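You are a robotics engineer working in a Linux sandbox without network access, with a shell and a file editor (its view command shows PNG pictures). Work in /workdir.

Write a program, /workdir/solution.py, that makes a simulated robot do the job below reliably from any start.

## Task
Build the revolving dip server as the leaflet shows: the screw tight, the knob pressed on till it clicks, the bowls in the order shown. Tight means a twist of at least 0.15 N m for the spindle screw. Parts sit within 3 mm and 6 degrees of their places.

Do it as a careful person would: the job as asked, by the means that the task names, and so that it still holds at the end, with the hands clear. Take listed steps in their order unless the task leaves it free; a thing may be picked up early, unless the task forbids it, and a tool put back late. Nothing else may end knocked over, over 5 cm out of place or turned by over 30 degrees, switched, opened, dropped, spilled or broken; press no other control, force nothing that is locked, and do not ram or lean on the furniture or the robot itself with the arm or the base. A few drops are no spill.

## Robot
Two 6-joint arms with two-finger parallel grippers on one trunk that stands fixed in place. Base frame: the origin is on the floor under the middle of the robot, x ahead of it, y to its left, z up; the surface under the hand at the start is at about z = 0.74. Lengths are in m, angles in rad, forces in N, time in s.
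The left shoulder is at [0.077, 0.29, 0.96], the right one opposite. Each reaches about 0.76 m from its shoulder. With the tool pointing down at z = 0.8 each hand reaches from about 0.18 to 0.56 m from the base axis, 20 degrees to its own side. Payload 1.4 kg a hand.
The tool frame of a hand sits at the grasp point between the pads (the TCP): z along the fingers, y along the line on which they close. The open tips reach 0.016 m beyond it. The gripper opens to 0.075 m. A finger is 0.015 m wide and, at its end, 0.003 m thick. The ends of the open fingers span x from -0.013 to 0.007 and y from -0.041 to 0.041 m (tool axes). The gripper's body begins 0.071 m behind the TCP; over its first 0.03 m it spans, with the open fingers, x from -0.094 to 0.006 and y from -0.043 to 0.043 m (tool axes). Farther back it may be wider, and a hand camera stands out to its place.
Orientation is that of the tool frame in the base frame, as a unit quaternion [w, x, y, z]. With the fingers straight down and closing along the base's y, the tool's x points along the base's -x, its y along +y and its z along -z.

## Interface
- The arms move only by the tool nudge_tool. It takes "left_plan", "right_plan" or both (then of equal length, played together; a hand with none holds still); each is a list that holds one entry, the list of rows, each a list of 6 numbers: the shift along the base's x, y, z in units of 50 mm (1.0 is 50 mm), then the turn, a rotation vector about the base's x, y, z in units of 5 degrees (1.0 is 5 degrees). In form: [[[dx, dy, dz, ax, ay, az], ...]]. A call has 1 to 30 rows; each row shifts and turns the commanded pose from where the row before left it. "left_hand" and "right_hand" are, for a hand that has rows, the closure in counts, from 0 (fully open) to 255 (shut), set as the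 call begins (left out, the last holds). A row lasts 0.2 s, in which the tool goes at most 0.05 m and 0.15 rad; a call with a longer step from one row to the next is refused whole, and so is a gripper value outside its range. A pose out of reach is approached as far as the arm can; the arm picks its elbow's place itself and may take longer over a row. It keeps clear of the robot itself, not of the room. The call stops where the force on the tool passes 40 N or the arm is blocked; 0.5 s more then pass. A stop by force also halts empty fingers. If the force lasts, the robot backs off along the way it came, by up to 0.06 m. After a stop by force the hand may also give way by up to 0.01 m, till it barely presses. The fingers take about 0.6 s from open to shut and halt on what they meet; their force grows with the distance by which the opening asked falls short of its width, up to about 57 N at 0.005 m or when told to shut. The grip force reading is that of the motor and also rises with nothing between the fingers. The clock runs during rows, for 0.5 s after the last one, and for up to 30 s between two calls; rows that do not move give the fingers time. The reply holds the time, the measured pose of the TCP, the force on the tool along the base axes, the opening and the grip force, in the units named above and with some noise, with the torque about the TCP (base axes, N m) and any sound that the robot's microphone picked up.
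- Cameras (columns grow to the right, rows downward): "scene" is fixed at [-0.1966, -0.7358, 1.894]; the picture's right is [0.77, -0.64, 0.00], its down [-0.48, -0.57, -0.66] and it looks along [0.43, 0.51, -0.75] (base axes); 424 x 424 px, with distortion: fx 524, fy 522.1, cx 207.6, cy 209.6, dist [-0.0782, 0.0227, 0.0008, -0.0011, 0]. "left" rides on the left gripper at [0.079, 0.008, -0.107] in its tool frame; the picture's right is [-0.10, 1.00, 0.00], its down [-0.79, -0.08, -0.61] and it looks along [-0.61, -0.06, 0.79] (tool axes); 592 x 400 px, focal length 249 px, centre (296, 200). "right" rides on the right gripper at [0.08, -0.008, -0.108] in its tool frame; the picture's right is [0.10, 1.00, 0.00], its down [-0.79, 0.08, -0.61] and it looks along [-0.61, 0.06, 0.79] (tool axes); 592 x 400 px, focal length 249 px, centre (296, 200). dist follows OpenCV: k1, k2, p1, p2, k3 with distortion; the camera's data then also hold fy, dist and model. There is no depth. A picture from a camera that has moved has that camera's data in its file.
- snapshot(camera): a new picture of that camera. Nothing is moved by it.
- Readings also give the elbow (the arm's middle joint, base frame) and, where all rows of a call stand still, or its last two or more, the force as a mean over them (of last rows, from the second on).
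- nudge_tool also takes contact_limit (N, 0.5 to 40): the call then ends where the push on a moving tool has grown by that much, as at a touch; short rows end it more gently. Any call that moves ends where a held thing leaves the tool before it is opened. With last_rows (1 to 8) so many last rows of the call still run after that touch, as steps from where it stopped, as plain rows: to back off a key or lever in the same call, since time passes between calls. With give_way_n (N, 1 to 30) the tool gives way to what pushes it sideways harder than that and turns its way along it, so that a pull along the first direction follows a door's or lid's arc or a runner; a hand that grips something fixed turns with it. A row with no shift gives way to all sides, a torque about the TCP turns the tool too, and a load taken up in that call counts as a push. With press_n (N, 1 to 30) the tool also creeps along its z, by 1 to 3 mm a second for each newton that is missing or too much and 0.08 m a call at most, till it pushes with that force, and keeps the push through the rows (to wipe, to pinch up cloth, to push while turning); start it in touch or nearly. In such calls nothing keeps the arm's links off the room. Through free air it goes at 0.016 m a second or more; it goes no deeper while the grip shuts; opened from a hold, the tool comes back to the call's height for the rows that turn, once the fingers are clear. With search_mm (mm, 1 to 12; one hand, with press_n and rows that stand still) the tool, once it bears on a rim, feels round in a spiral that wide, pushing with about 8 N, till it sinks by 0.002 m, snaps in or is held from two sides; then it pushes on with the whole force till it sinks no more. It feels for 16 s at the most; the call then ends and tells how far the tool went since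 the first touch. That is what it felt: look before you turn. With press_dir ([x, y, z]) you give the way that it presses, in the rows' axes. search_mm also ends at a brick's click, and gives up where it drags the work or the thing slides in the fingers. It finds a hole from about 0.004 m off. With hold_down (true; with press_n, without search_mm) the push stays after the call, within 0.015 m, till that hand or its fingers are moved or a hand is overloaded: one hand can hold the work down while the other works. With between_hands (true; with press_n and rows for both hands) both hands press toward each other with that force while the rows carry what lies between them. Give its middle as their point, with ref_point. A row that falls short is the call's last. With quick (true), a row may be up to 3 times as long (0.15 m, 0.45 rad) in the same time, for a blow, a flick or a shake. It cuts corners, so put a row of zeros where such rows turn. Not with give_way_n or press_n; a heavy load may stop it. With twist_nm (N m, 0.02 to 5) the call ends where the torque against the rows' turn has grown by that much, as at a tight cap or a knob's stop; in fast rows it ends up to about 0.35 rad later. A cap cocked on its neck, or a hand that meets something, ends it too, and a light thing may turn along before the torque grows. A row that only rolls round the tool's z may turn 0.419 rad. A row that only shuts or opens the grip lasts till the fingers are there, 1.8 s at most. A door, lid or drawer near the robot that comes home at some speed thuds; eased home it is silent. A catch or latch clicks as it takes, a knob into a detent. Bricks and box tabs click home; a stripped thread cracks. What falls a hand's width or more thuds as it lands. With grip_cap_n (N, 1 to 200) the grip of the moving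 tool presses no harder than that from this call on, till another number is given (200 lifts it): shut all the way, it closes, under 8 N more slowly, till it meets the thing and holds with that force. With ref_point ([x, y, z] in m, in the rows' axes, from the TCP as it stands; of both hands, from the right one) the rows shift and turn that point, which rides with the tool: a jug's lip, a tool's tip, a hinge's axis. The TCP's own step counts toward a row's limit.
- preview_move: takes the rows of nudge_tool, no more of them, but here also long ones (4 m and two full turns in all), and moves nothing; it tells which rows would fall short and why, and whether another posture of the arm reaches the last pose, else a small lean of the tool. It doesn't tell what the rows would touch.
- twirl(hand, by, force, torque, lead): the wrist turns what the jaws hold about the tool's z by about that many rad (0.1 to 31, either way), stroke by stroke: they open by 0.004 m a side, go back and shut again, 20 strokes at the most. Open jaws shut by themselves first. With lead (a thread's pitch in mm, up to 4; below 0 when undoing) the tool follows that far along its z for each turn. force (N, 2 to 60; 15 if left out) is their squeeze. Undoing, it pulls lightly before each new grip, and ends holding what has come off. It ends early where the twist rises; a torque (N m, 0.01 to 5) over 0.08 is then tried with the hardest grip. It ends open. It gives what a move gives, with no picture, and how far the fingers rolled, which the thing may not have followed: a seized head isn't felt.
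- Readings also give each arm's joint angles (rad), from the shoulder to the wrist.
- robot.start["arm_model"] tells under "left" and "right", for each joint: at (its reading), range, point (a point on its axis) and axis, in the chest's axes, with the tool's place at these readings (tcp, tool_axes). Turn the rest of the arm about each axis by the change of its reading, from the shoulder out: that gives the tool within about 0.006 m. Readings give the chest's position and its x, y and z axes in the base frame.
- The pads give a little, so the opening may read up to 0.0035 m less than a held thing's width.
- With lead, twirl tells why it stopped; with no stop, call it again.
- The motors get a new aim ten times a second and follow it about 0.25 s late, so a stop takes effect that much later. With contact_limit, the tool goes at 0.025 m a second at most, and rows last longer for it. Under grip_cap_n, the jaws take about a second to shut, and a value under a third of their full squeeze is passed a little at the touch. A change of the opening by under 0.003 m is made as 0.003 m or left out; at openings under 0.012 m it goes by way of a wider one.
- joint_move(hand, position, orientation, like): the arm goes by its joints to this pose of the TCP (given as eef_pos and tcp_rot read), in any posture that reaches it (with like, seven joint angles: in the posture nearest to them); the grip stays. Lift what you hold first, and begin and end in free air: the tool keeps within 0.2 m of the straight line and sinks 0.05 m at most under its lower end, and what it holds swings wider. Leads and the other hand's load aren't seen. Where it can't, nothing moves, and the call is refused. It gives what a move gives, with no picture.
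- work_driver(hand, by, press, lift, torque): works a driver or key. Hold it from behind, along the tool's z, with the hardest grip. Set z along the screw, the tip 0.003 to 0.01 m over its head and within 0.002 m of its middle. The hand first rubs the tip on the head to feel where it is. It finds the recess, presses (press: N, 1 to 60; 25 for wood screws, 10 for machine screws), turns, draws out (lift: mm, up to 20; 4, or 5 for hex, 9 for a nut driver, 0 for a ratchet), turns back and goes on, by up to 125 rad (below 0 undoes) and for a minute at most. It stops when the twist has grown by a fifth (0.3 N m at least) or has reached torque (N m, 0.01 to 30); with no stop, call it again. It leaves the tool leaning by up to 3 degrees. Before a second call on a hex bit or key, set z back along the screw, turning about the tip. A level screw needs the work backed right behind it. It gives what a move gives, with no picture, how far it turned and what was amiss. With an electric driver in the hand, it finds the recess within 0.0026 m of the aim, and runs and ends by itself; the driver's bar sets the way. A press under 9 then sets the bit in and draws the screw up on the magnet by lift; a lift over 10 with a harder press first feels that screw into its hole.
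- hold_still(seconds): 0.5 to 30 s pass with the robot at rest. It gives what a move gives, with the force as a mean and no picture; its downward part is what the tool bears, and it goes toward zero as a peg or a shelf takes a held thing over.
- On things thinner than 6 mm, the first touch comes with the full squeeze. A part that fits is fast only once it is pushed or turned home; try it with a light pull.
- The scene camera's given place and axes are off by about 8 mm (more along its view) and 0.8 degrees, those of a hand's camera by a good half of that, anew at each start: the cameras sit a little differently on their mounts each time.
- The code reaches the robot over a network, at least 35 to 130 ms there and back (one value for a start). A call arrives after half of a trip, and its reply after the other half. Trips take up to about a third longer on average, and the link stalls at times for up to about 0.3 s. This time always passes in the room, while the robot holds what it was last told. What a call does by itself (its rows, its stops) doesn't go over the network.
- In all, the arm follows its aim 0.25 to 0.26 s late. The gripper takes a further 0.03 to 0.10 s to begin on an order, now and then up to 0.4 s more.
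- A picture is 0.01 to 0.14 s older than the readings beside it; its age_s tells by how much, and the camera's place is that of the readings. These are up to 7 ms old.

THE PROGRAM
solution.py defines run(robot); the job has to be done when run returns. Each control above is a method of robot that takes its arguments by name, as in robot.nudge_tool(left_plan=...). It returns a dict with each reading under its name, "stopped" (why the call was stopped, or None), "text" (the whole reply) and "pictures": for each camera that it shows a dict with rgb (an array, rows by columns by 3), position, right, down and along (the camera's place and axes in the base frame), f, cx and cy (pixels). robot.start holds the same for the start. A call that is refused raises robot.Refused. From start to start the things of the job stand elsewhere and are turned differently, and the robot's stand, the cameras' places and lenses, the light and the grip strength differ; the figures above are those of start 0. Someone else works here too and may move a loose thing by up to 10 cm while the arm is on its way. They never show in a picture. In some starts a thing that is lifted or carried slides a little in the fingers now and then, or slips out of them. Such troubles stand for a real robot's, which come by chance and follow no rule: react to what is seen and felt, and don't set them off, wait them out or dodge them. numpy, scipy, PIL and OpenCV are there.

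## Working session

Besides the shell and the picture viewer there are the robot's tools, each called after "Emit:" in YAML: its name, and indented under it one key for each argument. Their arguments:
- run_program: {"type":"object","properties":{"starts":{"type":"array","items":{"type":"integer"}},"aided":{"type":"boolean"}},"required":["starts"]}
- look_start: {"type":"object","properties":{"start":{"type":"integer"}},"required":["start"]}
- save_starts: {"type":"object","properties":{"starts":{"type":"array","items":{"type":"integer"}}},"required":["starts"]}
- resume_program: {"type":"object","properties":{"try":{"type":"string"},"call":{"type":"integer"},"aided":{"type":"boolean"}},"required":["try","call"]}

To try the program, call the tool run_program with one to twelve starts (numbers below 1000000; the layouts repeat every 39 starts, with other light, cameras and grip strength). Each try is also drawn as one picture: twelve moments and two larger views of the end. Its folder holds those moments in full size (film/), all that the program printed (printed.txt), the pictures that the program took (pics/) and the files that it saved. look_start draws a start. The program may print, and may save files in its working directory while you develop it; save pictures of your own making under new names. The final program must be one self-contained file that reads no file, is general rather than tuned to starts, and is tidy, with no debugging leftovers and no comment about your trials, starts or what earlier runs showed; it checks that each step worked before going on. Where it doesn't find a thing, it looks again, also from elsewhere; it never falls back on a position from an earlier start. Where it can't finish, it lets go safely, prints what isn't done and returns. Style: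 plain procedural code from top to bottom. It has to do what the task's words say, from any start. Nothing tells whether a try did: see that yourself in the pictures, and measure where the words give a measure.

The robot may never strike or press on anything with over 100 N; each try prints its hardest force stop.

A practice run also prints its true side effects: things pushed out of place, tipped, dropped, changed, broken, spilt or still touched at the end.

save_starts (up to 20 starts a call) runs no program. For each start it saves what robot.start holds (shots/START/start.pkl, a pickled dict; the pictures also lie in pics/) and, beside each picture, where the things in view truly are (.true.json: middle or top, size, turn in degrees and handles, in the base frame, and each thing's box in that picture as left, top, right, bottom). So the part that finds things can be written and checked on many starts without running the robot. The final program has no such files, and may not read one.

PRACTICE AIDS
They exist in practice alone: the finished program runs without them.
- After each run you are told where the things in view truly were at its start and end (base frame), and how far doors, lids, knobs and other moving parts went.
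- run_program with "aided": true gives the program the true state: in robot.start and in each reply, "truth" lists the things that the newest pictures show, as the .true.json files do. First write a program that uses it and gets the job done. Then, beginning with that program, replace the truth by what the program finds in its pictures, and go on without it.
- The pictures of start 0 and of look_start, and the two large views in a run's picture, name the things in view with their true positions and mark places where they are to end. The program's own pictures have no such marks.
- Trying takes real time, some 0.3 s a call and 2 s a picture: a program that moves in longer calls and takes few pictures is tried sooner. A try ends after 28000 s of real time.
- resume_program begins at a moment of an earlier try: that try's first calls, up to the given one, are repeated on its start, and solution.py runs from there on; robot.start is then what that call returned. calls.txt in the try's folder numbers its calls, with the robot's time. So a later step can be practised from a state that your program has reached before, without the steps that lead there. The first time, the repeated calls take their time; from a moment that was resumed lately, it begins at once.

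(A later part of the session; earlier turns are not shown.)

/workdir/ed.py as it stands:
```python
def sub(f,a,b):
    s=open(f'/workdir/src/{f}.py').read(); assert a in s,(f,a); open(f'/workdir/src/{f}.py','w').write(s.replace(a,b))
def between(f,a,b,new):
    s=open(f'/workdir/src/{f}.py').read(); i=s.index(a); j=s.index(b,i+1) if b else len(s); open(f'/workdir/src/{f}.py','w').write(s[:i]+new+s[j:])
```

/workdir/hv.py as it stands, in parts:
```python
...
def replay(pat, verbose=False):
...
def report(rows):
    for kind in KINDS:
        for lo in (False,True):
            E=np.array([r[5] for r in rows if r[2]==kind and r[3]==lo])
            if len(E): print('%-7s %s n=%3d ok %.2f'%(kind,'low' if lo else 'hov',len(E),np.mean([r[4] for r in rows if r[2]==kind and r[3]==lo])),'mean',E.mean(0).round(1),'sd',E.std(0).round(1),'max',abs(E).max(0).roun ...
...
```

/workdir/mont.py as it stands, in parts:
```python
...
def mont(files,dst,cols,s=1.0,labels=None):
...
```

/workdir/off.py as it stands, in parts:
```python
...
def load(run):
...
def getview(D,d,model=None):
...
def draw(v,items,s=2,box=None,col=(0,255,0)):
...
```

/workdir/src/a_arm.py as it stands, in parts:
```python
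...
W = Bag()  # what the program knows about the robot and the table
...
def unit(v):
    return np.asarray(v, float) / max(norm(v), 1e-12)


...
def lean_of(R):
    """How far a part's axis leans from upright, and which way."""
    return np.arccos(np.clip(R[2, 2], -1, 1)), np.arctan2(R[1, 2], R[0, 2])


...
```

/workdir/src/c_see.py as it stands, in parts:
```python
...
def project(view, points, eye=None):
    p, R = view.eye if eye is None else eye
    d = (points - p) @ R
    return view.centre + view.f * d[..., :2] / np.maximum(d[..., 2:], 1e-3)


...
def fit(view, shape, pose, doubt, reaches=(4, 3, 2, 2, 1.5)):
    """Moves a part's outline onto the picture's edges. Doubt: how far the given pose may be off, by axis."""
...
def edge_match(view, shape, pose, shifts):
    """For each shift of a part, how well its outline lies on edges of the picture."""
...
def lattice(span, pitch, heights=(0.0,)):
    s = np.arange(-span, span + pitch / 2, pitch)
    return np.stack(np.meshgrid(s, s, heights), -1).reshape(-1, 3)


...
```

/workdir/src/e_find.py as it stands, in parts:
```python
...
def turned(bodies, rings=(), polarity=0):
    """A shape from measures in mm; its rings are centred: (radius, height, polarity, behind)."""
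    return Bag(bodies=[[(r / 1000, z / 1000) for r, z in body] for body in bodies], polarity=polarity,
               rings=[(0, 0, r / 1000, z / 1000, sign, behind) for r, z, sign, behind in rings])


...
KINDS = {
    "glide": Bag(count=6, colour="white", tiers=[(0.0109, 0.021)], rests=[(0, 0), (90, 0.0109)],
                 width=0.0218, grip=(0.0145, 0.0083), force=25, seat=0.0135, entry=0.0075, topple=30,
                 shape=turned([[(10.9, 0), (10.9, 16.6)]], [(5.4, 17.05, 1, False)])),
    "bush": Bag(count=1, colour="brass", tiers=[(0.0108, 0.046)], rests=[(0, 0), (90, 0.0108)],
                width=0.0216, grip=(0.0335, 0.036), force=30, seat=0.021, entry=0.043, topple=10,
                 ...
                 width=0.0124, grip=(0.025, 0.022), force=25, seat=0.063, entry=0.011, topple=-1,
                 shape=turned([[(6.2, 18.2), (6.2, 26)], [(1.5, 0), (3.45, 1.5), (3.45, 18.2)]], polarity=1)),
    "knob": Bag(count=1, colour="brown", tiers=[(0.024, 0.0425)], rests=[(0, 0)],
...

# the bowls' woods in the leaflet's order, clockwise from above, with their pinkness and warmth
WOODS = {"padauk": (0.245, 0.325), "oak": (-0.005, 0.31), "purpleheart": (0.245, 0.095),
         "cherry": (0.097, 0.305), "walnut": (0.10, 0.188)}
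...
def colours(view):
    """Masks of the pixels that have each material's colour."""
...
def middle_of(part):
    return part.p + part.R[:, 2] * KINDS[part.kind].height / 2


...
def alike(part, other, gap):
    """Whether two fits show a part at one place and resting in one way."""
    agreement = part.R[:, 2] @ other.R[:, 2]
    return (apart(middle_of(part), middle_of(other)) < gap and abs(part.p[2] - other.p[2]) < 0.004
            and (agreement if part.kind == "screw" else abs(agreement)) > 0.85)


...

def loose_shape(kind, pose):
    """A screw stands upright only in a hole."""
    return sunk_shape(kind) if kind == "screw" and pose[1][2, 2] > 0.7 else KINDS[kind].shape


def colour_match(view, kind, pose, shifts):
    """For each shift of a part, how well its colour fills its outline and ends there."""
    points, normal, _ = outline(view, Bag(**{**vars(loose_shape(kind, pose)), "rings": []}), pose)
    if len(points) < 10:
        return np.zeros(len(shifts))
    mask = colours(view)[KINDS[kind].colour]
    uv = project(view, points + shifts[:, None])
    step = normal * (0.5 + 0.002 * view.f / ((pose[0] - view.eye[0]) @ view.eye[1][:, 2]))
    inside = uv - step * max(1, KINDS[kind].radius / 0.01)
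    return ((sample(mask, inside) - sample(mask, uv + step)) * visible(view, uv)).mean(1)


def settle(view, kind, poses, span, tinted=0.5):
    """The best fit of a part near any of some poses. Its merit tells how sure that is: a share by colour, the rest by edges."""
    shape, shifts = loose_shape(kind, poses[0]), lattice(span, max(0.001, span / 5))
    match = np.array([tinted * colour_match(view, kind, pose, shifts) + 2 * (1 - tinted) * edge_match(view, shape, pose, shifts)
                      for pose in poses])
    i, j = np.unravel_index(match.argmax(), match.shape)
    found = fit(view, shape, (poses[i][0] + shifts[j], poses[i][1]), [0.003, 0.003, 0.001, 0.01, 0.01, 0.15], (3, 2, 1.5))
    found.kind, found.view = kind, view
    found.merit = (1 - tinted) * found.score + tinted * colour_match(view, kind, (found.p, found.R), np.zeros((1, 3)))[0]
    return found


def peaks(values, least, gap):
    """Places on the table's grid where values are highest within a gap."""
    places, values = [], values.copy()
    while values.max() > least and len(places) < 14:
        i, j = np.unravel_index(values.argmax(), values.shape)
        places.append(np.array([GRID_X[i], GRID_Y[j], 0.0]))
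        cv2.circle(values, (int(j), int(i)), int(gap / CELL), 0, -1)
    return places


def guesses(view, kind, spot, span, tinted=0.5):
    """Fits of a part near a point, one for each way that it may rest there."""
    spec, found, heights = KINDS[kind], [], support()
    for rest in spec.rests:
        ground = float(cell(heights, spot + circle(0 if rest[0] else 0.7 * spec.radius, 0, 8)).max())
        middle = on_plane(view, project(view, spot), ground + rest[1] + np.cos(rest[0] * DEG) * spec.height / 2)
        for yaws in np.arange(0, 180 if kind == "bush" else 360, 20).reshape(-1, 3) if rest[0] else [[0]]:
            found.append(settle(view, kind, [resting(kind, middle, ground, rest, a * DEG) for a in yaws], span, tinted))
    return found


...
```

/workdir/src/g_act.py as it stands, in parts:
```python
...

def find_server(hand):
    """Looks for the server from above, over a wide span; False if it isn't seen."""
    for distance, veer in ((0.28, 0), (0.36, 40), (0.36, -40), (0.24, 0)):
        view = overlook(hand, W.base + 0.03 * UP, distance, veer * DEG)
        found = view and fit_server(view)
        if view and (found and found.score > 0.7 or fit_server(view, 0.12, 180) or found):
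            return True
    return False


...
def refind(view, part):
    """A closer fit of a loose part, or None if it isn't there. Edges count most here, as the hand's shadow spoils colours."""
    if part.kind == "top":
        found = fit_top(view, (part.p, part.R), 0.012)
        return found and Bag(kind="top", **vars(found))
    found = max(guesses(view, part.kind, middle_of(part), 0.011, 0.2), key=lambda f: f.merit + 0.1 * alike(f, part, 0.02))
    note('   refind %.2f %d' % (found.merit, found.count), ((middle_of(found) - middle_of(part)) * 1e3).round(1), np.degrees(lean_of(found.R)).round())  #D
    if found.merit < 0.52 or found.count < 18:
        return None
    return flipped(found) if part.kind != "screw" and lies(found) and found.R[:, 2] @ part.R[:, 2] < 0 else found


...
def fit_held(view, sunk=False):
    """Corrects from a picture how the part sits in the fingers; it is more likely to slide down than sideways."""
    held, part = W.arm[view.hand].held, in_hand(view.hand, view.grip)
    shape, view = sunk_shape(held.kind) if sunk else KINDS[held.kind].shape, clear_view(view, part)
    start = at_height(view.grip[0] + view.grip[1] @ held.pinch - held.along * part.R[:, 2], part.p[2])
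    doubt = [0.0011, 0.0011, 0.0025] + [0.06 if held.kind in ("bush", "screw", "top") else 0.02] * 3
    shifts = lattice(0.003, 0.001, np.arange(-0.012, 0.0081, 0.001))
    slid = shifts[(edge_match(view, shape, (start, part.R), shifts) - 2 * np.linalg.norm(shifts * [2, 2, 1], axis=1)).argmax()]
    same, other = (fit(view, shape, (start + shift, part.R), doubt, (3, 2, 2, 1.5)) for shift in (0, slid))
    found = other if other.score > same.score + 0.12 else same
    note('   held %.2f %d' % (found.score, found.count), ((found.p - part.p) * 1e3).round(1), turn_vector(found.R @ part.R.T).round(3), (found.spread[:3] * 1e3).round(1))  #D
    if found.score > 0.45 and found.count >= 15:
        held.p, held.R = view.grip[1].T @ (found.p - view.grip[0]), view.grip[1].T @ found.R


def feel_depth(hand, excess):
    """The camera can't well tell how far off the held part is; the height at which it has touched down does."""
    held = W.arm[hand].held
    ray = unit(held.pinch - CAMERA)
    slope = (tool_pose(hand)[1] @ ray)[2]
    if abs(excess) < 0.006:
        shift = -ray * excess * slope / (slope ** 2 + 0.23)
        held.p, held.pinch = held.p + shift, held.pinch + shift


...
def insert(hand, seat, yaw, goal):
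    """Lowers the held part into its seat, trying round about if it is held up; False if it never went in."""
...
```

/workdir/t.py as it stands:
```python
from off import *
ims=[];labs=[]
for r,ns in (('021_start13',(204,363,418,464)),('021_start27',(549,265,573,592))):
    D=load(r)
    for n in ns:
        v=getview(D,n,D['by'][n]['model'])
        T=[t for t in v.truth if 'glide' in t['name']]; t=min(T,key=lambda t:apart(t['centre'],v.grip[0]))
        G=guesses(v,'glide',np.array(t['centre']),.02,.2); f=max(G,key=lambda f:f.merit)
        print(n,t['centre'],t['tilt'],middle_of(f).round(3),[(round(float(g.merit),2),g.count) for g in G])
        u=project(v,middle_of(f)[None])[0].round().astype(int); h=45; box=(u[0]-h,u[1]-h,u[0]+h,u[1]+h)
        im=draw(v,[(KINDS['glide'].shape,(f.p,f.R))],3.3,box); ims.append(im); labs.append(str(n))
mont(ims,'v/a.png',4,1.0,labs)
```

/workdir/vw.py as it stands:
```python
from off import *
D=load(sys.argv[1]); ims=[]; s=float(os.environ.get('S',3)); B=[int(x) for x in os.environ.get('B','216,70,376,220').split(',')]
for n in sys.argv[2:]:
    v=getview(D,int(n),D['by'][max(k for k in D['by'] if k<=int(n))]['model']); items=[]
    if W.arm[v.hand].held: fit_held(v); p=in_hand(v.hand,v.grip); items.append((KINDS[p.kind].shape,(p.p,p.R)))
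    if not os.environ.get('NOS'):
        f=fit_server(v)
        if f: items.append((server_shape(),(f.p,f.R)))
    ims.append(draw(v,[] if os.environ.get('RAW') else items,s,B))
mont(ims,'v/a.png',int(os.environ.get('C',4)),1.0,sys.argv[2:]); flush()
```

View /workdir/v/a.png

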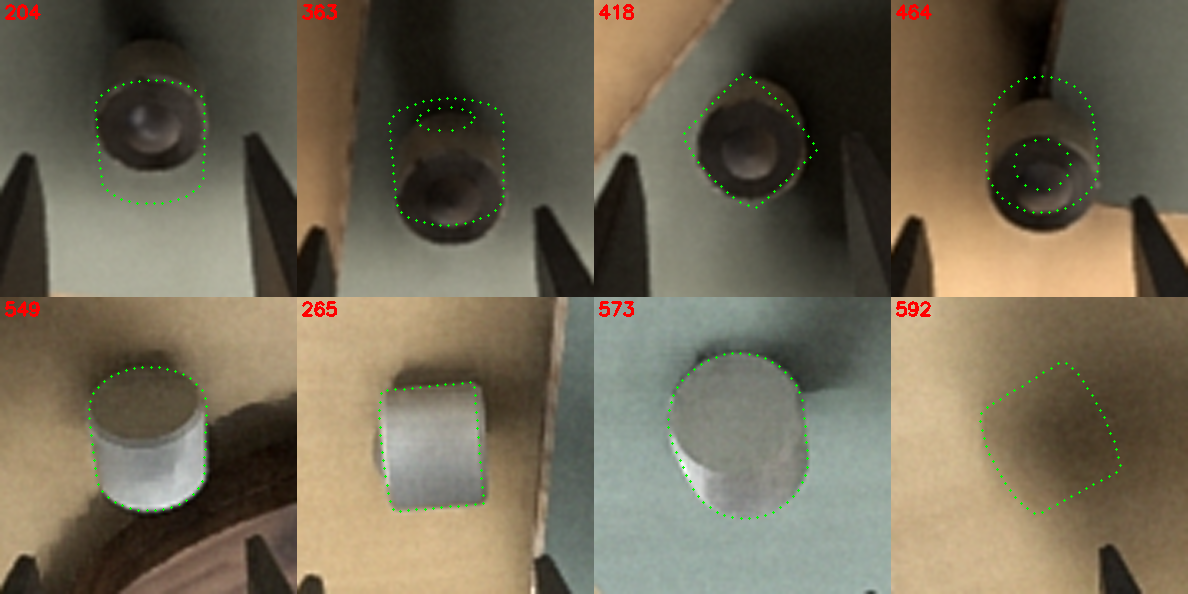

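```bash
cd /workdir && cp -r src src_bak_c7 && python3 - <<'E'
import sys; sys.path.insert(0,'/workdir')
from ed import *
between('e_find','def settle(','def peaks(','''def settle(view, kind, poses, span, close=False):
    """The best fit of a part near any of some poses. Its merit, by colour and by edges, tells how sure that is.

    Close to the hand its shadow spoils the colours, and an error in height shows.
    """
    shape, tinted = loose_shape(kind, poses[0]), 0.2 if close else 0.5
    shifts = lattice(span, 0.001, (-0.002, 0, 0.002)) if close else lattice(span, max(0.001, span / 5))
    match = np.array([tinted * colour_match(view, kind, pose, shifts) + 2 * (1 - tinted) * edge_match(view, shape, pose, shifts)
                      for pose in poses]) - 8 * abs(shifts[:, 2])
    i, j = np.unravel_index(match.argmax(), match.shape)
    found = fit(view, shape, (poses[i][0] + shifts[j], poses[i][1]), [0.003, 0.003, 0.001, 0.01, 0.01, 0.15], (3, 2, 1.5))
    found.kind, found.view = kind, view
    found.merit = (1 - tinted) * found.score + tinted * colour_match(view, kind, (found.p, found.R), np.zeros((1, 3)))[0]
    return found


''')
sub('e_find','def guesses(view, kind, spot, span, tinted=0.5)','def guesses(view, kind, spot, span, close=False)')
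sub('e_find','for a in yaws], span, tinted))','for a in yaws], span, close))')
sub('g_act','0.011, 0.2), key=lambda f: f.merit + 0.1 * alike(f, part, 0.02))','0.012, True),\n                key=lambda f: f.merit + 0.003 * f.count + 0.1 * alike(f, part, 0.02))')
sub('g_act',""" Edges count most here, as the hand's shadow spoils colours.""","")
E
sed -n '/^def between/,$p' ed.py; grep -c "def peaks" src/e_find.py; time python3 rf.py '02[12]*'
```

```text
def between(f,a,b,new):
    s=open(f'/workdir/src/{f}.py').read(); i=s.index(a); j=s.index(b,i+1) if b else len(s); open(f'/workdir/src/{f}.py','w').write(s[:i]+new+s[j:])
1
glide  63 merit [0.48 0.79 0.87] was [0.27 0.73 0.86] count 29 z sd 1.7 [('21_13', 204, 0.5, 29, 'tilt-0', ''), ('21_13', 363, 0.48, 35, 'tilt-0', ''), ('21_13', 418, 0.55, 40, 'tilt-15', ''), ('21_13', 464, 0.57, 41, 'tilt-0', ''), ('21_27', 549, 0.81, 45, 'tilt20', 'odd')]
glide lying 8 merit [0.36 0.61 0.78] was [0.13 0.55 0.68] count 25 z sd 4.8 [('21_27', 265, 0.53, 28, 'tilt25', ''), ('21_27', 592, 0.36, 25, 'tilt10', '')]
bush  7 merit [0.79 0.83 0.88] was [0.68 0.8  0.92] count 56 z sd 1.3 []
bush lying 3 merit [0.84 0.86 0.88] was [0.84 0.86 0.9 ] count 68 z sd 0.7 []
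washer  7 merit [0.75 0.77 0.79] was [0.71 0.8  0.86] count 44 z sd 1.4 []
screw  2 merit [0.95 0.95 0.96] was [0.87 0.89 0.92] count 23 z sd 0.1 []
screw lying 17 merit [0.59 0.77 0.82] was [0.62 0.73 0.77] count 21 z sd 0.9 [('22_21', 480, 0.59, 23, 'tilt45', 'odd')]
knob  1 merit [0.85 0.85 0.85] was [0.86 0.86 0.86] count 89 z sd 0.0 []
bowl  27 merit [0.68 0.77 0.84] was [0.45 0.76 0.86] count 114 z sd 1.0 []
false [('glide', '21_13', 280, 0.21, 13, False), ('knob', '21_34', 799, 0.74, 89, True), ('bush', '22_17', 302, 0.28, 24, False), ('screw', '22_17', 506, 0.39, 13, False), ('screw', '22_17', 563, 0.46, 24, False), ('knob', '22_17', 828, 0.82, 99, True), ('knob', '22_3', 620, 0.7, 80, True), ('bowl', '22_3', 792, 0.08, 17, False), ('knob', '22_30', 763, 0.81, 87, True)]
real	0m36.147s
user	0m36.463s
sys	0m0.994s
```

```bash
cd /workdir && python3 - <<'E'
import sys; sys.path.insert(0,'/workdir')
from ed import *
sub('e_find','''    shifts = lattice(span, 0.001, (-0.002, 0, 0.002)) if close else lattice(span, max(0.001, span / 5))
''','''    heights = (-0.002, 0, 0.002) if close and KINDS[kind].radius > 0.02 else (0,)
    shifts = lattice(span, 0.001 if close else max(0.001, span / 5), heights)
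''')
sub('e_find','and an error in height shows.','and a large part shows an error in height.')
sub('e_find','shape=turned([[(10.9, 0), (10.9, 16.6)]], [(5.4, 17.05, 1, False)])','shape=turned([[(10.9, 0), (10.9, 16.6)]], [(5.4, 17.05, 0, False), (10.6, 16.6, 0, False), (10.6, 0, 0, False)])')
E
python3 rf.py '02[12]*' glide; cat hv.py | cut -c1-200 | head -30
```

```text
glide  63 merit [0.54 0.76 0.84] was [0.27 0.73 0.86] count 56 z sd 1.6 [('21_13', 363, 0.54, 56, 'tilt-0', ''), ('21_13', 418, 0.58, 60, 'tilt-15', '')]
glide lying 8 merit [0.3  0.44 0.78] was [0.13 0.55 0.68] count 30 z sd 4.6 [('21_27', 265, 0.5, 45, 'tilt25', ''), ('21_27', 573, 0.4, 30, 'tilt45', ''), ('21_27', 592, 0.3, 30, 'tilt10', '')]
false [('glide', '21_13', 280, 0.22, 13, False)]
# replays the held-part fits of runs and compares part-to-seat offsets with the truth
from off import *
import re
def replay(pat, verbose=False):
    rows=[]
    for run in sorted(glob.glob('/workdir/runs/'+pat)):
        if not os.path.exists(run+'/log.pkl'): continue
        D=load(os.path.basename(run)); N=open(run+'/notes.txt').read()
        low={int(n) for n in re.findall(r'\[(\d+)\] +lowered (?!left|right)',N)}
        held=None
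        for d in D['views']:
            if not d.get('held'): held=None; continue
            v=getview(D,d['n'],d['model'])
            if held is None:
                held=W.arm[v.hand].held; held.first=(held.p,held.R); held.along=getattr(held,'along',KINDS[held.kind].grip[0]); held.pinch=getattr(held,'pinch',held.p+held.along*held.R[:,2])
            W.arm[v.hand].held=held
            if 'sight_seat' not in d['tag'] and 'bring' not in d['tag']: continue
            p0=held.p; fit_held(v,d['n'] in low); ok=held.p is not p0
            if 'insert' not in d['tag']: continue
            s=fit_server(v); kind=held.kind
            b=true('base') or true('top')
            if not s or not b or not true(kind): continue
            part=in_hand(v.hand,v.grip); c=middle_of(part)
            t=min(true(kind),key=lambda t:norm(c-t['centre']))
            if abs(t['tilt']-lean_of(part.R)[0]/DEG)>8: continue
            e=(c-s.p)-s.R@rz(-np.arctan2(s.R[1,0],s.R[0,0]))@(np.array(t['centre'])-at_height(b[0]['centre'],TABLE))
            e=rz(angles_of(v.grip[1])[0]).T@e*1e3
            if norm(e)>12: continue
            rows.append((os.path.basename(run),d['n'],kind,d['n'] in low,ok,e,angles_of(v.grip[1])[1]/DEG))
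    return rows
```

```bash
cd /workdir && sed -i 's/,.02,.2)/,.02,True)/' t.py && python3 t.py; (python3 hv.py '022*' | tail -12) ; git -C /workdir status 2>/dev/null | head -1; mv src src_new; cp -r src_bak_c7 src; echo OLD; python3 hv.py '022*' | tail -12; rm -r src; mv src_new src
```

```text
204 [0.275, 0.173, 0.759] 0 [0.261 0.173 0.759] [(0.62, 63), (0.41, 20), (0.41, 38), (0.44, 42), (0.35, 18), (0.43, 34), (0.46, 37)]
363 [0.242, 0.25, 0.759] 0 [0.228 0.25  0.758] [(0.54, 56), (0.31, 17), (0.28, 28), (0.26, 26), (0.32, 18), (0.37, 32), (0.33, 28)]
418 [0.242, 0.25, 0.759] 0 [0.227 0.252 0.759] [(0.56, 58), (0.3, 16), (0.32, 33), (0.31, 32), (0.21, 11), (0.26, 23), (0.4, 34)]
464 [0.222, 0.123, 0.759] 0 [0.208 0.122 0.759] [(0.67, 68), (0.44, 25), (0.3, 29), (0.26, 23), (0.37, 21), (0.33, 27), (0.3, 25)]
549 [0.391, 0.192, 0.751] 90 [0.388 0.186 0.751] [(0.68, 64), (0.4, 30), (0.68, 65), (0.33, 21), (0.78, 65), (0.77, 64), (0.39, 32)]
265 [0.609, 0.234, 0.751] 90 [0.606 0.233 0.751] [(0.33, 23), (0.42, 30), (0.59, 29), (0.44, 40), (0.45, 39), (0.57, 28), (0.47, 36)]
573 [0.43, 0.319, 0.76] 90 [0.432 0.316 0.76 ] [(0.36, 32), (0.71, 63), (0.42, 39), (0.6, 60), (0.62, 64), (0.47, 38), (0.7, 61)]
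592 [0.34, 0.222, 0.723] 180 [0.32  0.233 0.751] [(0.29, 33), (0.27, 27), (0.25, 16), (0.25, 27), (0.28, 32), (0.3, 20), (0.39, 39)]
glide   hov n= 39 ok 1.00 mean [-0.5  0.   1. ] sd [1.  0.7 0.7] max [3.3 2.5 2.2]
glide   low n= 33 ok 1.00 mean [-0.7  0.2  0.5] sd [1.  0.9 1. ] max [2.9 2.8 2.2]
bush    hov n=  2 ok 1.00 mean [-1.2  0.1 -0.2] sd [0.8 0.5 0.3] max [2.  0.6 0.5]
bush    low n=  2 ok 1.00 mean [-0.8  0.2  0.1] sd [0.1 0.1 0.1] max [0.8 0.3 0.2]
washer  hov n=  9 ok 1.00 mean [-3.1 -0.   2.5] sd [1.5 0.7 1.2] max [5.2 1.5 3.8]
washer  low n=  7 ok 1.00 mean [-2.4 -0.1  2.1] sd [1.2 0.5 1.4] max [4.  0.9 3.1]
screw   hov n=  8 ok 0.88 mean [-0.4 -0.1 -0.1] sd [1.4 0.5 1.1] max [3.2 1.2 2.5]
screw   low n=  4 ok 0.00 mean [-0.6 -0.1 -0.2] sd [1.  0.4 1.3] max [2.  0.7 2.1]
knob    hov n=  1 ok 1.00 mean [-0.4  1.3  0.7] sd [0. 0. 0.] max [0.4 1.3 0.7]
knob    low n=  1 ok 1.00 mean [-1.3  0.6  0.6] sd [0. 0. 0.] max [1.3 0.6 0.6]
bowl    hov n= 27 ok 1.00 mean [-0.6 -0.1  0.7] sd [0.8 0.8 1.1] max [2.2 1.4 3.3]
bowl    low n= 21 ok 1.00 mean [-0.3  0.   0.4] sd [1.1 0.9 0.9] max [2.3 1.4 2.2]
OLD
glide   hov n= 39 ok 1.00 mean [-0.3  0.1  0.6] sd [0.9 0.7 0.7] max [2.4 2.4 2. ]
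glide   low n= 32 ok 0.97 mean [-0.6  0.2  0.1] sd [0.8 0.8 0.9] max [2.8 2.6 2.2]
bush    hov n=  2 ok 1.00 mean [-1.2  0.1 -0.2] sd [0.8 0.5 0.3] max [2.  0.6 0.5]
bush    low n=  2 ok 1.00 mean [-0.8  0.2  0.1] sd [0.1 0.1 0.1] max [0.8 0.3 0.2]
washer  hov n=  9 ok 1.00 mean [-3.1 -0.   2.5] sd [1.5 0.7 1.2] max [5.2 1.5 3.8]
washer  low n=  7 ok 1.00 mean [-2.4 -0.1  2.1] sd [1.2 0.5 1.4] max [4.  0.9 3.1]
screw   hov n=  8 ok 0.88 mean [-0.4 -0.1 -0.1] sd [1.4 0.5 1.1] max [3.2 1.2 2.5]
screw   low n=  4 ok 0.00 mean [-0.6 -0.1 -0.2] sd [1.  0.4 1.3] max [2.  0.7 2.1]
knob    hov n=  1 ok 1.00 mean [-0.4  1.3  0.7] sd [0. 0. 0.] max [0.4 1.3 0.7]
knob    low n=  1 ok 1.00 mean [-1.3  0.6  0.6] sd [0. 0. 0.] max [1.3 0.6 0.6]
bowl    hov n= 27 ok 1.00 mean [-0.6 -0.1  0.7] sd [0.8 0.8 1.1] max [2.2 1.4 3.3]
bowl    low n= 21 ok 1.00 mean [-0.3  0.   0.4] sd [1.1 0.9 0.9] max [2.3 1.4 2.2]
```

View /workdir/v/a.png

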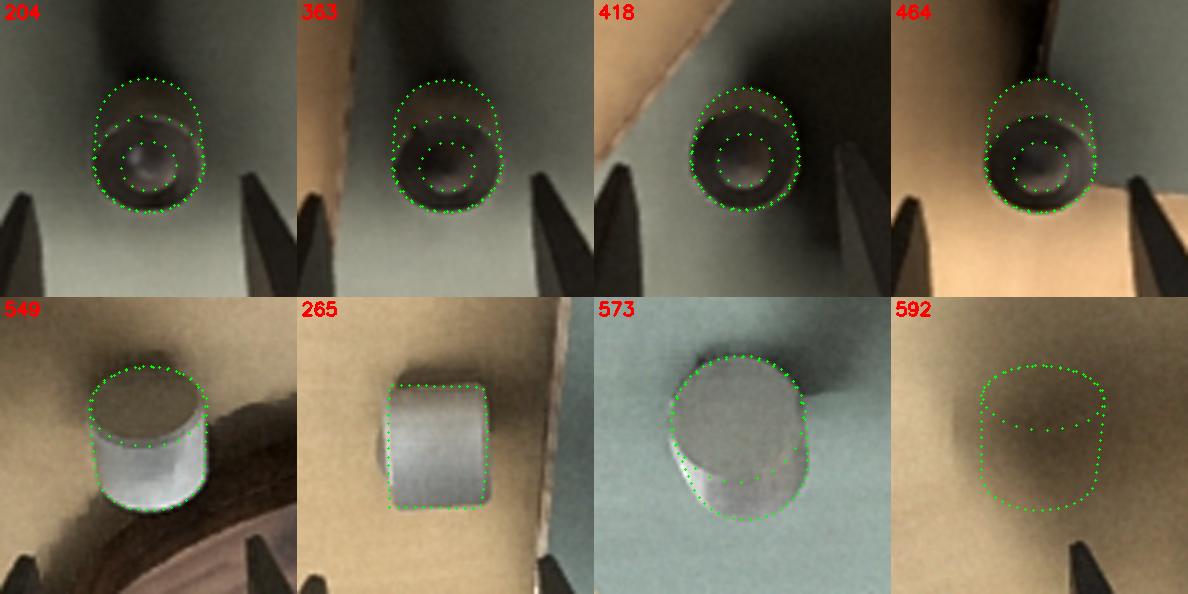

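```bash
cd /workdir && python3 - <<'E'
import sys; sys.path.insert(0,'/workdir')
from ed import *
sub('e_find','shape=turned([[(10.9, 0), (10.9, 16.6)]], [(5.4, 17.05, 0, False), (10.6, 16.6, 0, False), (10.6, 0, 0, False)])','shape=turned([[(10.9, 0), (10.9, 16.6)]], [(5.4, 17.05, 1, False)])')
between('e_find','def loose_shape(','def colour_match(','''def loose_shape(kind, pose):
    if kind == "screw" and pose[1][2, 2] > 0.7:
        return STANDING_SCREW
    return LOOSE_GLIDE if kind == "glide" else KINDS[kind].shape


''')
sub('e_find','''
# the bowls' woods''','''LOOSE_GLIDE = turned([[(10.9, 0), (10.9, 16.6)]], [(5.4, 17.05, 0, False), (10.7, 16.6, 0, False), (10.7, 0, 0, False)])
STANDING_SCREW = turned([[(6.2, 18.2), (6.2, 26)]], [(3.2, 26, 0, False)])

# the bowls' woods''')
sub('e_find','[0.003, 0.003, 0.001, 0.01, 0.01, 0.15], (3, 2, 1.5))','[0.003, 0.003, 0.001, 0.01, 0.01, 0.15],\n                (4, 3, 2, 2, 1.5) if close else (3, 2, 1.5))')
E
tail -12 hv.py | cut -c1-220
cat > t1.py <<'E'
from hv import *
import off
rows=replay('02[012]*')
for x in rows:
    if x[2]=='washer': print(x[0],x[1],x[3],x[5].round(1),'%.0f'%x[6])
E
python3 t1.py; S=4 B=236,80,356,190 NOS=1 python3 vw.py 022_start21 442 448 467 470 | cut -c1-120
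```

```text
            e=(c-s.p)-s.R@rz(-np.arctan2(s.R[1,0],s.R[0,0]))@(np.array(t['centre'])-at_height(b[0]['centre'],TABLE))
            e=rz(angles_of(v.grip[1])[0]).T@e*1e3
            if norm(e)>12: continue
            rows.append((os.path.basename(run),d['n'],kind,d['n'] in low,ok,e,angles_of(v.grip[1])[1]/DEG))
    return rows
def report(rows):
    for kind in KINDS:
        for lo in (False,True):
            E=np.array([r[5] for r in rows if r[2]==kind and r[3]==lo])
            if len(E): print('%-7s %s n=%3d ok %.2f'%(kind,'low' if lo else 'hov',len(E),np.mean([r[4] for r in rows if r[2]==kind and r[3]==lo])),'mean',E.mean(0).round(1),'sd',E.std(0).round(1),'max',abs(E).max(0).roun
if __name__=='__main__':
    rows=replay(sys.argv[1]); report(rows); pickle.dump(rows,open('v/hv.pkl','wb'))
021_start3 462 False [ 1.7 -0.2 -1. ] 13
021_start3 465 False [ 2.1  0.2 -1.1] 13
021_start3 468 True [ 1.   0.1 -1.5] 13
021_start3 474 False [ 2.  -0.1 -1.4] 13
021_start3 477 True [ 0.9 -0.2 -1.3] 13
021_start3 483 False [ 1.1 -0.3 -1.5] 13
021_start3 486 False [ 1.5 -0.5 -1.3] 13
021_start3 489 True [ 1.4 -0.9 -1.4] 13
021_start3 495 False [ 2.  -0.5 -1.9] 14
021_start3 498 True [ 0.5 -0.2 -1.6] 14
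021_start3 502 False [ 1.3 -0.7 -1. ] 15
021_start3 506 False [ 1.1  0.2 -1.4] 16
021_start3 509 True [ 0.3 -0.5 -1.1] 16
021_start3 514 False [ 0.4  0.1 -1.2] 15
021_start3 517 True [ 0.8  0.1 -1. ] 15
021_start3 521 False [ 0.7 -0.9 -1.6] 15
021_start3 524 True [ 0.4 -0.8 -0.8] 15
021_start3 528 False [ 0.8 -0.4 -1.3] 14
021_start3 531 True [-0.3 -0.  -0.9] 14
021_start3 557 False [-5.2 -1.1  3.2] 18
021_start3 560 True [-5.2 -0.9  3.2] 18
021_start3 566 False [-5.3 -1.2  3.9] 18
021_start3 569 True [-4.7 -0.9  3.3] 18
021_start3 575 False [-3.8 -0.8  3.4] 16
021_start3 580 False [-4.7 -1.4  3. ] 18
021_start3 583 True [-5.1 -1.4  3.6] 18
021_start3 589 False [-4.7 -0.8  4. ] 17
021_start3 594 False [-4.8 -0.8  3.6] 17
021_start3 597 False [-4.8 -1.5  3.7] 17
021_start3 600 True [-4.6 -1.1  3.4] 17
021_start34 460 False [ 2.3 -0.1 -1.3] 17
021_start34 463 True [ 1.7  0.2 -1.4] 16
022_start17 438 False [-3.   0.4  0.9] 21
022_start17 442 True [-2.4 -0.2  0.9] 21
022_start21 442 False [-5.2  0.1  3.8] 18
022_start21 445 False [-4.1 -0.   3.3] 16
022_start21 448 True [-4.   0.3  3.1] 16
022_start21 455 False [-4.   0.2  2.4] 15
022_start21 458 True [-3.2 -0.1  2.8] 15
022_start21 464 False [-3.3  0.5  3.2] 14
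022_start21 467 False [-3.3  0.5  3.2] 13
022_start21 470 True [-2.8  0.5  3.1] 13
022_start3 375 False [ 0.4  0.6 -0.1] 13
022_start3 378 True [ 0.1  0.1 -0.9] 13
022_start30 509 False [-2.6 -1.5  3. ] 15
022_start30 512 True [-2.7 -0.8  2.9] 15
022_start30 516 False [-3.2 -1.   2.9] 14
022_start30 519 True [-1.7 -0.9  2.5] 14
[0]    held 0.77 37 [-1.2 -0.5  1.2] [ 0.023 -0.01  -0.001] [0.6 0.7 0.7]
[0]    held 0.92 45 [ 0.1 -0.1  0.2] [ 0.002 -0.019 -0.001] [0.6 0.7 0.7]
[0]    held 0.73 36 [ 0.1  0.7 -0.2] [-0.012 -0.     0.001] [0.6 0.7 0.8]
[0]    held 0.90 44 [ 0.1 -0.1 -0.3] [-0.012 -0.006 -0.   ] [0.6 0.6 0.8]
```

View /workdir/v/a.png

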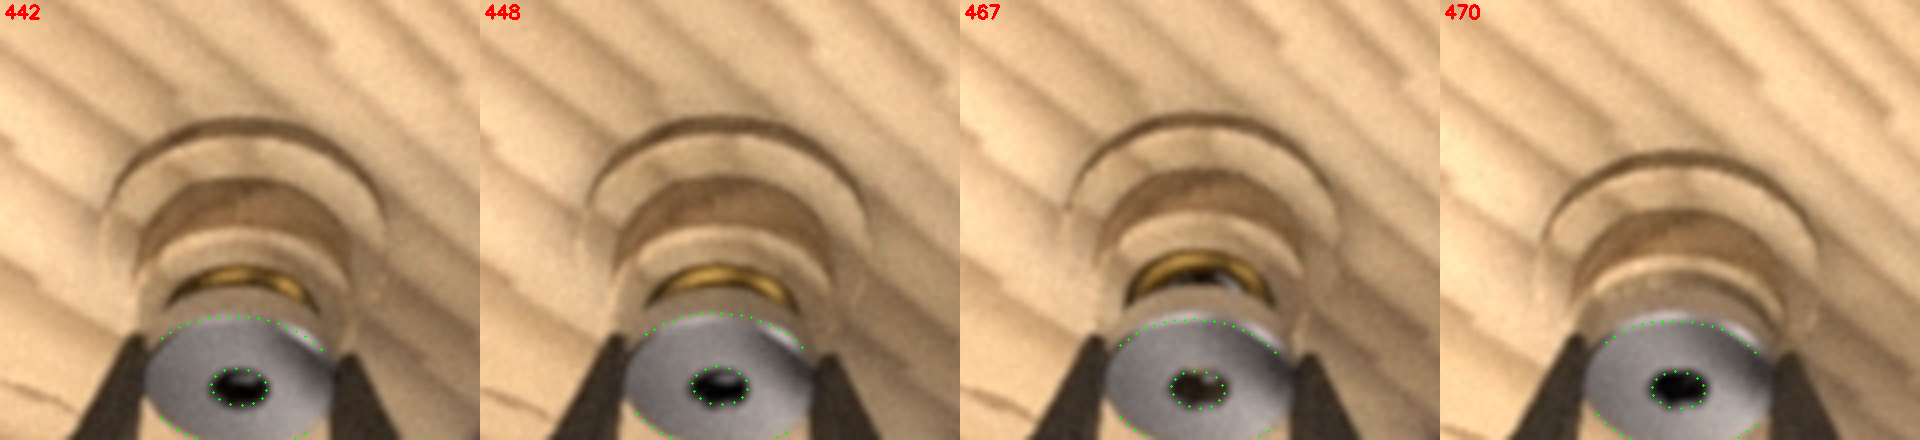

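```bash
cd /workdir && python3 - <<'E'
import sys; sys.path.insert(0,'/workdir')
from ed import *
sub('g_act','''    if found.score > 0.45 and found.count >= 15:
        held.p, held.R = view.grip[1].T @ (found.p - view.grip[0]), view.grip[1].T @ found.R
''','''    if found.score > 0.45 and found.count >= 15:
        ray = unit(found.p - view.eye[0])
        trust = ray / np.square(doubt[:3])
        p = found.p - ray * (trust @ (found.p - start)) / (trust @ ray + SIZE_CUE.get(held.kind, 0.0005) ** -2)
        held.p, held.R = view.grip[1].T @ (p - view.grip[0]), view.grip[1].T @ found.R
''')
sub('g_act','''

def find_server(''','''SIZE_CUE = {"washer": 0.003}


def find_server(''')
E
cat > t1.py <<'E'
from hv import *
import off
for s in (.0001,.001,.002,.004):
    for k in KINDS: off.SIZE_CUE[k]=s
    print(s); report([r for r in replay('02[12]*') if not r[3]])
E
time python3 t1.py
```

```text
0.0001
glide   hov n= 90 ok 1.00 mean [-0.4  0.   0.7] sd [0.8 0.6 0.7] max [2.5 2.5 2.2]
bush    hov n=  8 ok 1.00 mean [-0.8  0.5 -0.5] sd [0.8 0.5 0.9] max [2.1 1.2 1.9]
washer  hov n= 28 ok 1.00 mean [-1.6 -0.4  1.1] sd [2.8 0.6 2.2] max [5.3 1.5 4. ]
screw   hov n= 25 ok 0.28 mean [ 1.2 -0.   2.8] sd [1.7 0.5 2.2] max [3.2 1.2 5.2]
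knob    hov n=  1 ok 1.00 mean [-0.4  1.3  0.6] sd [0. 0. 0.] max [0.4 1.3 0.6]
bowl    hov n= 52 ok 1.00 mean [-0.4 -0.   0.4] sd [0.8 0.6 1. ] max [2.2 1.4 3.2]
0.001
glide   hov n= 90 ok 1.00 mean [-0.3  0.   0.6] sd [0.8 0.6 0.7] max [2.7 2.5 2.3]
bush    hov n=  8 ok 1.00 mean [-0.7  0.5 -0.7] sd [1.  0.5 1. ] max [2.5 1.3 2.1]
washer  hov n= 28 ok 1.00 mean [-1.6 -0.4  1.1] sd [2.9 0.6 2.3] max [5.4 1.5 4.1]
screw   hov n= 25 ok 0.28 mean [ 1.1 -0.   2.8] sd [1.7 0.5 2.2] max [3.2 1.2 5.2]
knob    hov n=  1 ok 1.00 mean [-0.6  1.3  0.8] sd [0. 0. 0.] max [0.6 1.3 0.8]
bowl    hov n= 52 ok 1.00 mean [-0.7 -0.   0.5] sd [0.7 0.6 0.9] max [2.2 1.4 3.5]
0.002
glide   hov n= 90 ok 1.00 mean [-0.3  0.   0.5] sd [0.9 0.6 0.8] max [2.8 2.5 2.8]
bush    hov n=  8 ok 1.00 mean [-0.6  0.5 -0.9] sd [1.3 0.5 1.3] max [3.4 1.3 2.3]
washer  hov n= 28 ok 1.00 mean [-1.6 -0.4  1.1] sd [3.  0.6 2.4] max [5.6 1.5 4.2]
screw   hov n= 25 ok 0.28 mean [ 1.  -0.   2.8] sd [1.7 0.5 2.2] max [3.1 1.1 5.2]
knob    hov n=  1 ok 1.00 mean [-0.7  1.3  1. ] sd [0. 0. 0.] max [0.7 1.3 1. ]
bowl    hov n= 52 ok 1.00 mean [-1.  -0.   0.6] sd [0.8 0.6 1. ] max [2.8 1.4 3.9]
0.004
glide   hov n= 90 ok 1.00 mean [-0.2  0.   0.3] sd [1.  0.7 1.1] max [2.9 2.5 3.1]
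bush    hov n=  8 ok 1.00 mean [-0.5  0.4 -1.1] sd [1.7 0.5 1.7] max [4.4 1.3 3.2]
washer  hov n= 28 ok 1.00 mean [-1.6 -0.4  1.1] sd [3.  0.6 2.5] max [5.7 1.5 4.2]
screw   hov n= 25 ok 0.28 mean [ 1.  -0.   2.8] sd [1.7 0.5 2.2] max [3.3 1.1 5.2]
knob    hov n=  1 ok 1.00 mean [-0.9  1.3  1.1] sd [0. 0. 0.] max [0.9 1.3 1.1]
bowl    hov n= 52 ok 1.00 mean [-1.1 -0.   0.7] sd [1.  0.6 1.1] max [3.3 1.4 4.4]
real	2m34.420s
user	2m33.081s
sys	0m1.256s
```

```bash
cd /workdir && python3 - <<'E'
import sys; sys.path.insert(0,'/workdir')
from ed import *
between('g_act','        ray = unit(found.p - view.eye[0])\n','\n\ndef feel_depth','        held.p, held.R = view.grip[1].T @ (found.p - view.grip[0]), view.grip[1].T @ found.R\n')
sub('g_act','SIZE_CUE = {"washer": 0.003}\n','')
E
sed -n 1,8p src/g_act.py; for r in 022_start21 022_start30 022_start17 022_start3 021_start34; do grep -A16 "move washer" runs/$r/notes.txt | grep -v "approach\|server" | head -8| cut -c1-140; done
```

```text
# ---------------------------------------------------------------- taking a part and putting it in

# where a part is tried next, in mm along and across the camera's view, if it has not gone in
RETRIES = [(0, 0), (0, 0), (1.5, 0), (-1.5, 0), (0, 1.5), (0, -1.5), (3, 0), (-3, 0)]


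[419] move washer right 1.7 [ 0.425 -0.31   0.756] [-0. 15. 45. 15.  0.] None
[425]    refind 0.81 54 [ 1.4  1.8 -0.1] [ 0. 88.]
[425]    refind washer err [21.9  2.3  1. ] tilt 0 0 z [0.755, 0.764]
[429]    shut right [ 424.7 -307.6  775.2] F [-0.7, -0.1, 0.9] w 0.0290 gf 21.0000
[429]    grasp [ 0.3 -0.1 -0.7]
[433]    held 0.60 29 [ 0.6  0.3 -1. ] [ 0.011  0.021 -0.   ] [0.9 0.2 0.8]
[433]    lifted washer err [22.6  1.7 -0.2] tilt 1 3 z [0.777, 0.786]
[437]    held 0.75 36 [ 0.1 -0.5 -0.3] [-0.006  0.021 -0.001] [0.6 0.7 0.8]
[488] move washer right 2.0 [ 0.349 -0.159  0.756] [30. 15. 60. 15.  0.] None
[494]    refind 0.86 54 [-0.4  1.2  0.2] [  0. 173.]
[494]    refind washer err [-6.2  2.6  1.3] tilt 0 0 z [0.755, 0.764]
[497]    shut right [ 347.3 -158.6  775.8] F [0.4, -0.7, 2.8] w 0.0289 gf 20.7000
[497]    grasp [ 0.6  0.4 -0.4]
[500]    held 0.70 35 [ 0.3  0.8 -0.6] [-0.     0.031 -0.001] [0.7 0.5 0.8]
[500]    lifted washer err [-5.5  2.6  0.9] tilt 1 3 z [0.768, 0.778]
[504]    held 0.76 37 [ 0.1 -1.5  1.3] [ 0.029 -0.007 -0.001] [0.4 0.8 0.7]
[416] move washer right 2.7 [ 0.295 -0.214  0.755] [45. 20. 45. 20.  0.] None
[422]    refind 0.87 55 [-0.5  0.9  0.5] [  0. -82.]
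[422]    refind washer err [-10.5  -3.4   1.2] tilt 0 0 z [0.755, 0.764]
[426]    shut right [ 293.2 -216.9  774.9] F [-0.8, 0.0, 1.8] w 0.0284 gf 21.6000
[426]    grasp [-0.1  1.6 -1.1]
[429]    held 0.76 38 [-0.3 -0.3 -0.6] [ 0.014  0.002 -0.001] [0.7 0.7 0.7]
[429]    lifted washer err [-10.4  -3.9   0.2] tilt 1 1 z [0.77, 0.78]
[433]    held 0.78 38 [ 0.9  0.7 -0.3] [-0.025  0.02  -0.   ] [0.7 0.7 0.7]
[353] move washer right 1.9 [ 0.245 -0.175  0.755] [75. 15. 60. 15.  0.] None
[359]    refind 0.80 48 [ 2.   4.1 -3.4] [  1. -99.]
[359]    refind washer err [-5.5  2.7 -2.6] tilt 0 1 z [0.755, 0.764]
[363]    shut right [ 246.7 -174.2  771.8] F [0.7, -0.4, 2.0] w 0.0289 gf 22.7000
[363]    grasp [-0.4 -0.  -0.2]
[366]    held 0.64 32 [-0.1  0.3  1.8] [-0.005 -0.004  0.   ] [0.2 0.8 0.7]
[366]    lifted washer err [-5.4  1.6 -1.1] tilt 1 1 z [0.771, 0.781]
[370]    held 0.70 35 [-0.7 -0.9  0.3] [ 0.028 -0.001  0.   ] [0.5 0.8 0.8]
[440] move washer right 1.6 [ 0.412 -0.309  0.755] [-0. 15. 45. 15.] None
[446]    refind 0.71 56 [ 2.9 -0.  -1.2] [1. 1.]
[446]    refind washer err [10.2  0.7 -0.8] tilt 0 1 z [0.755, 0.764]
[450]    shut right [ 414.  -308.6  773.7] F [-0.2, -0.6, 1.1] w 0.0291 gf 21.6000
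[450]    grasp [ 1.2 -0.6 -0.7]
[453]    held 0.75 39 [-0.2 -0.1 -0.1] [ 0.028 -0.01  -0.001] [0.9 0.2 0.7]
[453]    lifted washer err [10.6  0.2 -1. ] tilt 1 2 z [0.768, 0.778]
[457]    held 0.85 44 [ 0.2  1.2 -0.7] [-0.03   0.001  0.   ] [0.6 0.7 0.7]
```

```bash
cd /workdir && python3 rf.py '0[12][0129]*' screw; sed -i 's/\[(1.5, 0), (3.45, 1.5), (3.45, 18.2)\]\], polarity=1))/[(1.5, 0), (3.45, 1.5), (3.45, 18.2)]], polarity=0))/' src/e_find.py;  python3 rf.py '0[12][0129]*' screw;  sed -i 's/\[(1.5, 0), (3.45, 1.5), (3.45, 18.2)\]\], polarity=0))/[(1.5, 0), (3.45, 1.5), (3.45, 18.2)]], polarity=1))/' src/e_find.py
cat > t.py <<'E'
from off import *
ims=[];labs=[]
D=load('022_start21'); n=480; v=getview(D,n,D['by'][n]['model'])
part=[q for q in W.loose if q.kind=='screw'][0]
G=guesses(v,'screw',middle_of(part),.012,True)
print([t for t in v.truth if 'screw' in t['name']], np.degrees(lean_of(part.R)))
for f in G:
    u=project(v,middle_of(part)[None])[0].round().astype(int); h=35; box=(u[0]-h,u[1]-h,u[0]+h,u[1]+h)
    im=draw(v,[(loose_shape('screw',(f.p,f.R)),(f.p,f.R))],4,box); ims.append(im); labs.append('%.2f %d %.0f'%(f.merit,f.count,np.degrees(lean_of(f.R)[1])))
mont(ims,'v/a.png',4,1.0,labs)
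E
python3 t.py
```

```text
screw  3 merit [0.79 0.79 0.8 ] was [0.68 0.76 0.87] count 35 z sd 0.1 []
screw lying 17 merit [0.54 0.78 0.83] was [0.62 0.73 0.77] count 20 z sd 0.6 [('22_21', 480, 0.54, 20, 'tilt45', '')]
false [('screw', '22_17', 506, 0.33, 12, False), ('screw', '22_17', 563, 0.42, 22, False)]
screw  3 merit [0.79 0.79 0.8 ] was [0.68 0.76 0.87] count 35 z sd 0.1 []
screw lying 17 merit [0.6  0.75 0.83] was [0.62 0.73 0.77] count 23 z sd 0.6 [('22_21', 480, 0.6, 23, 'tilt45', 'odd')]
false [('screw', '22_17', 506, 0.42, 18, False), ('screw', '22_17', 563, 0.45, 24, False)]
[{'name': 'spindle screw', 'centre': [0.438, -0.356, 0.754], 'size': [0.013, 0.013, 0.026], 'yaw': -89.0, 'tilt': 79, 'foot_top_z': [0.744, 0.765]}] [78.9911 36.6257]
```

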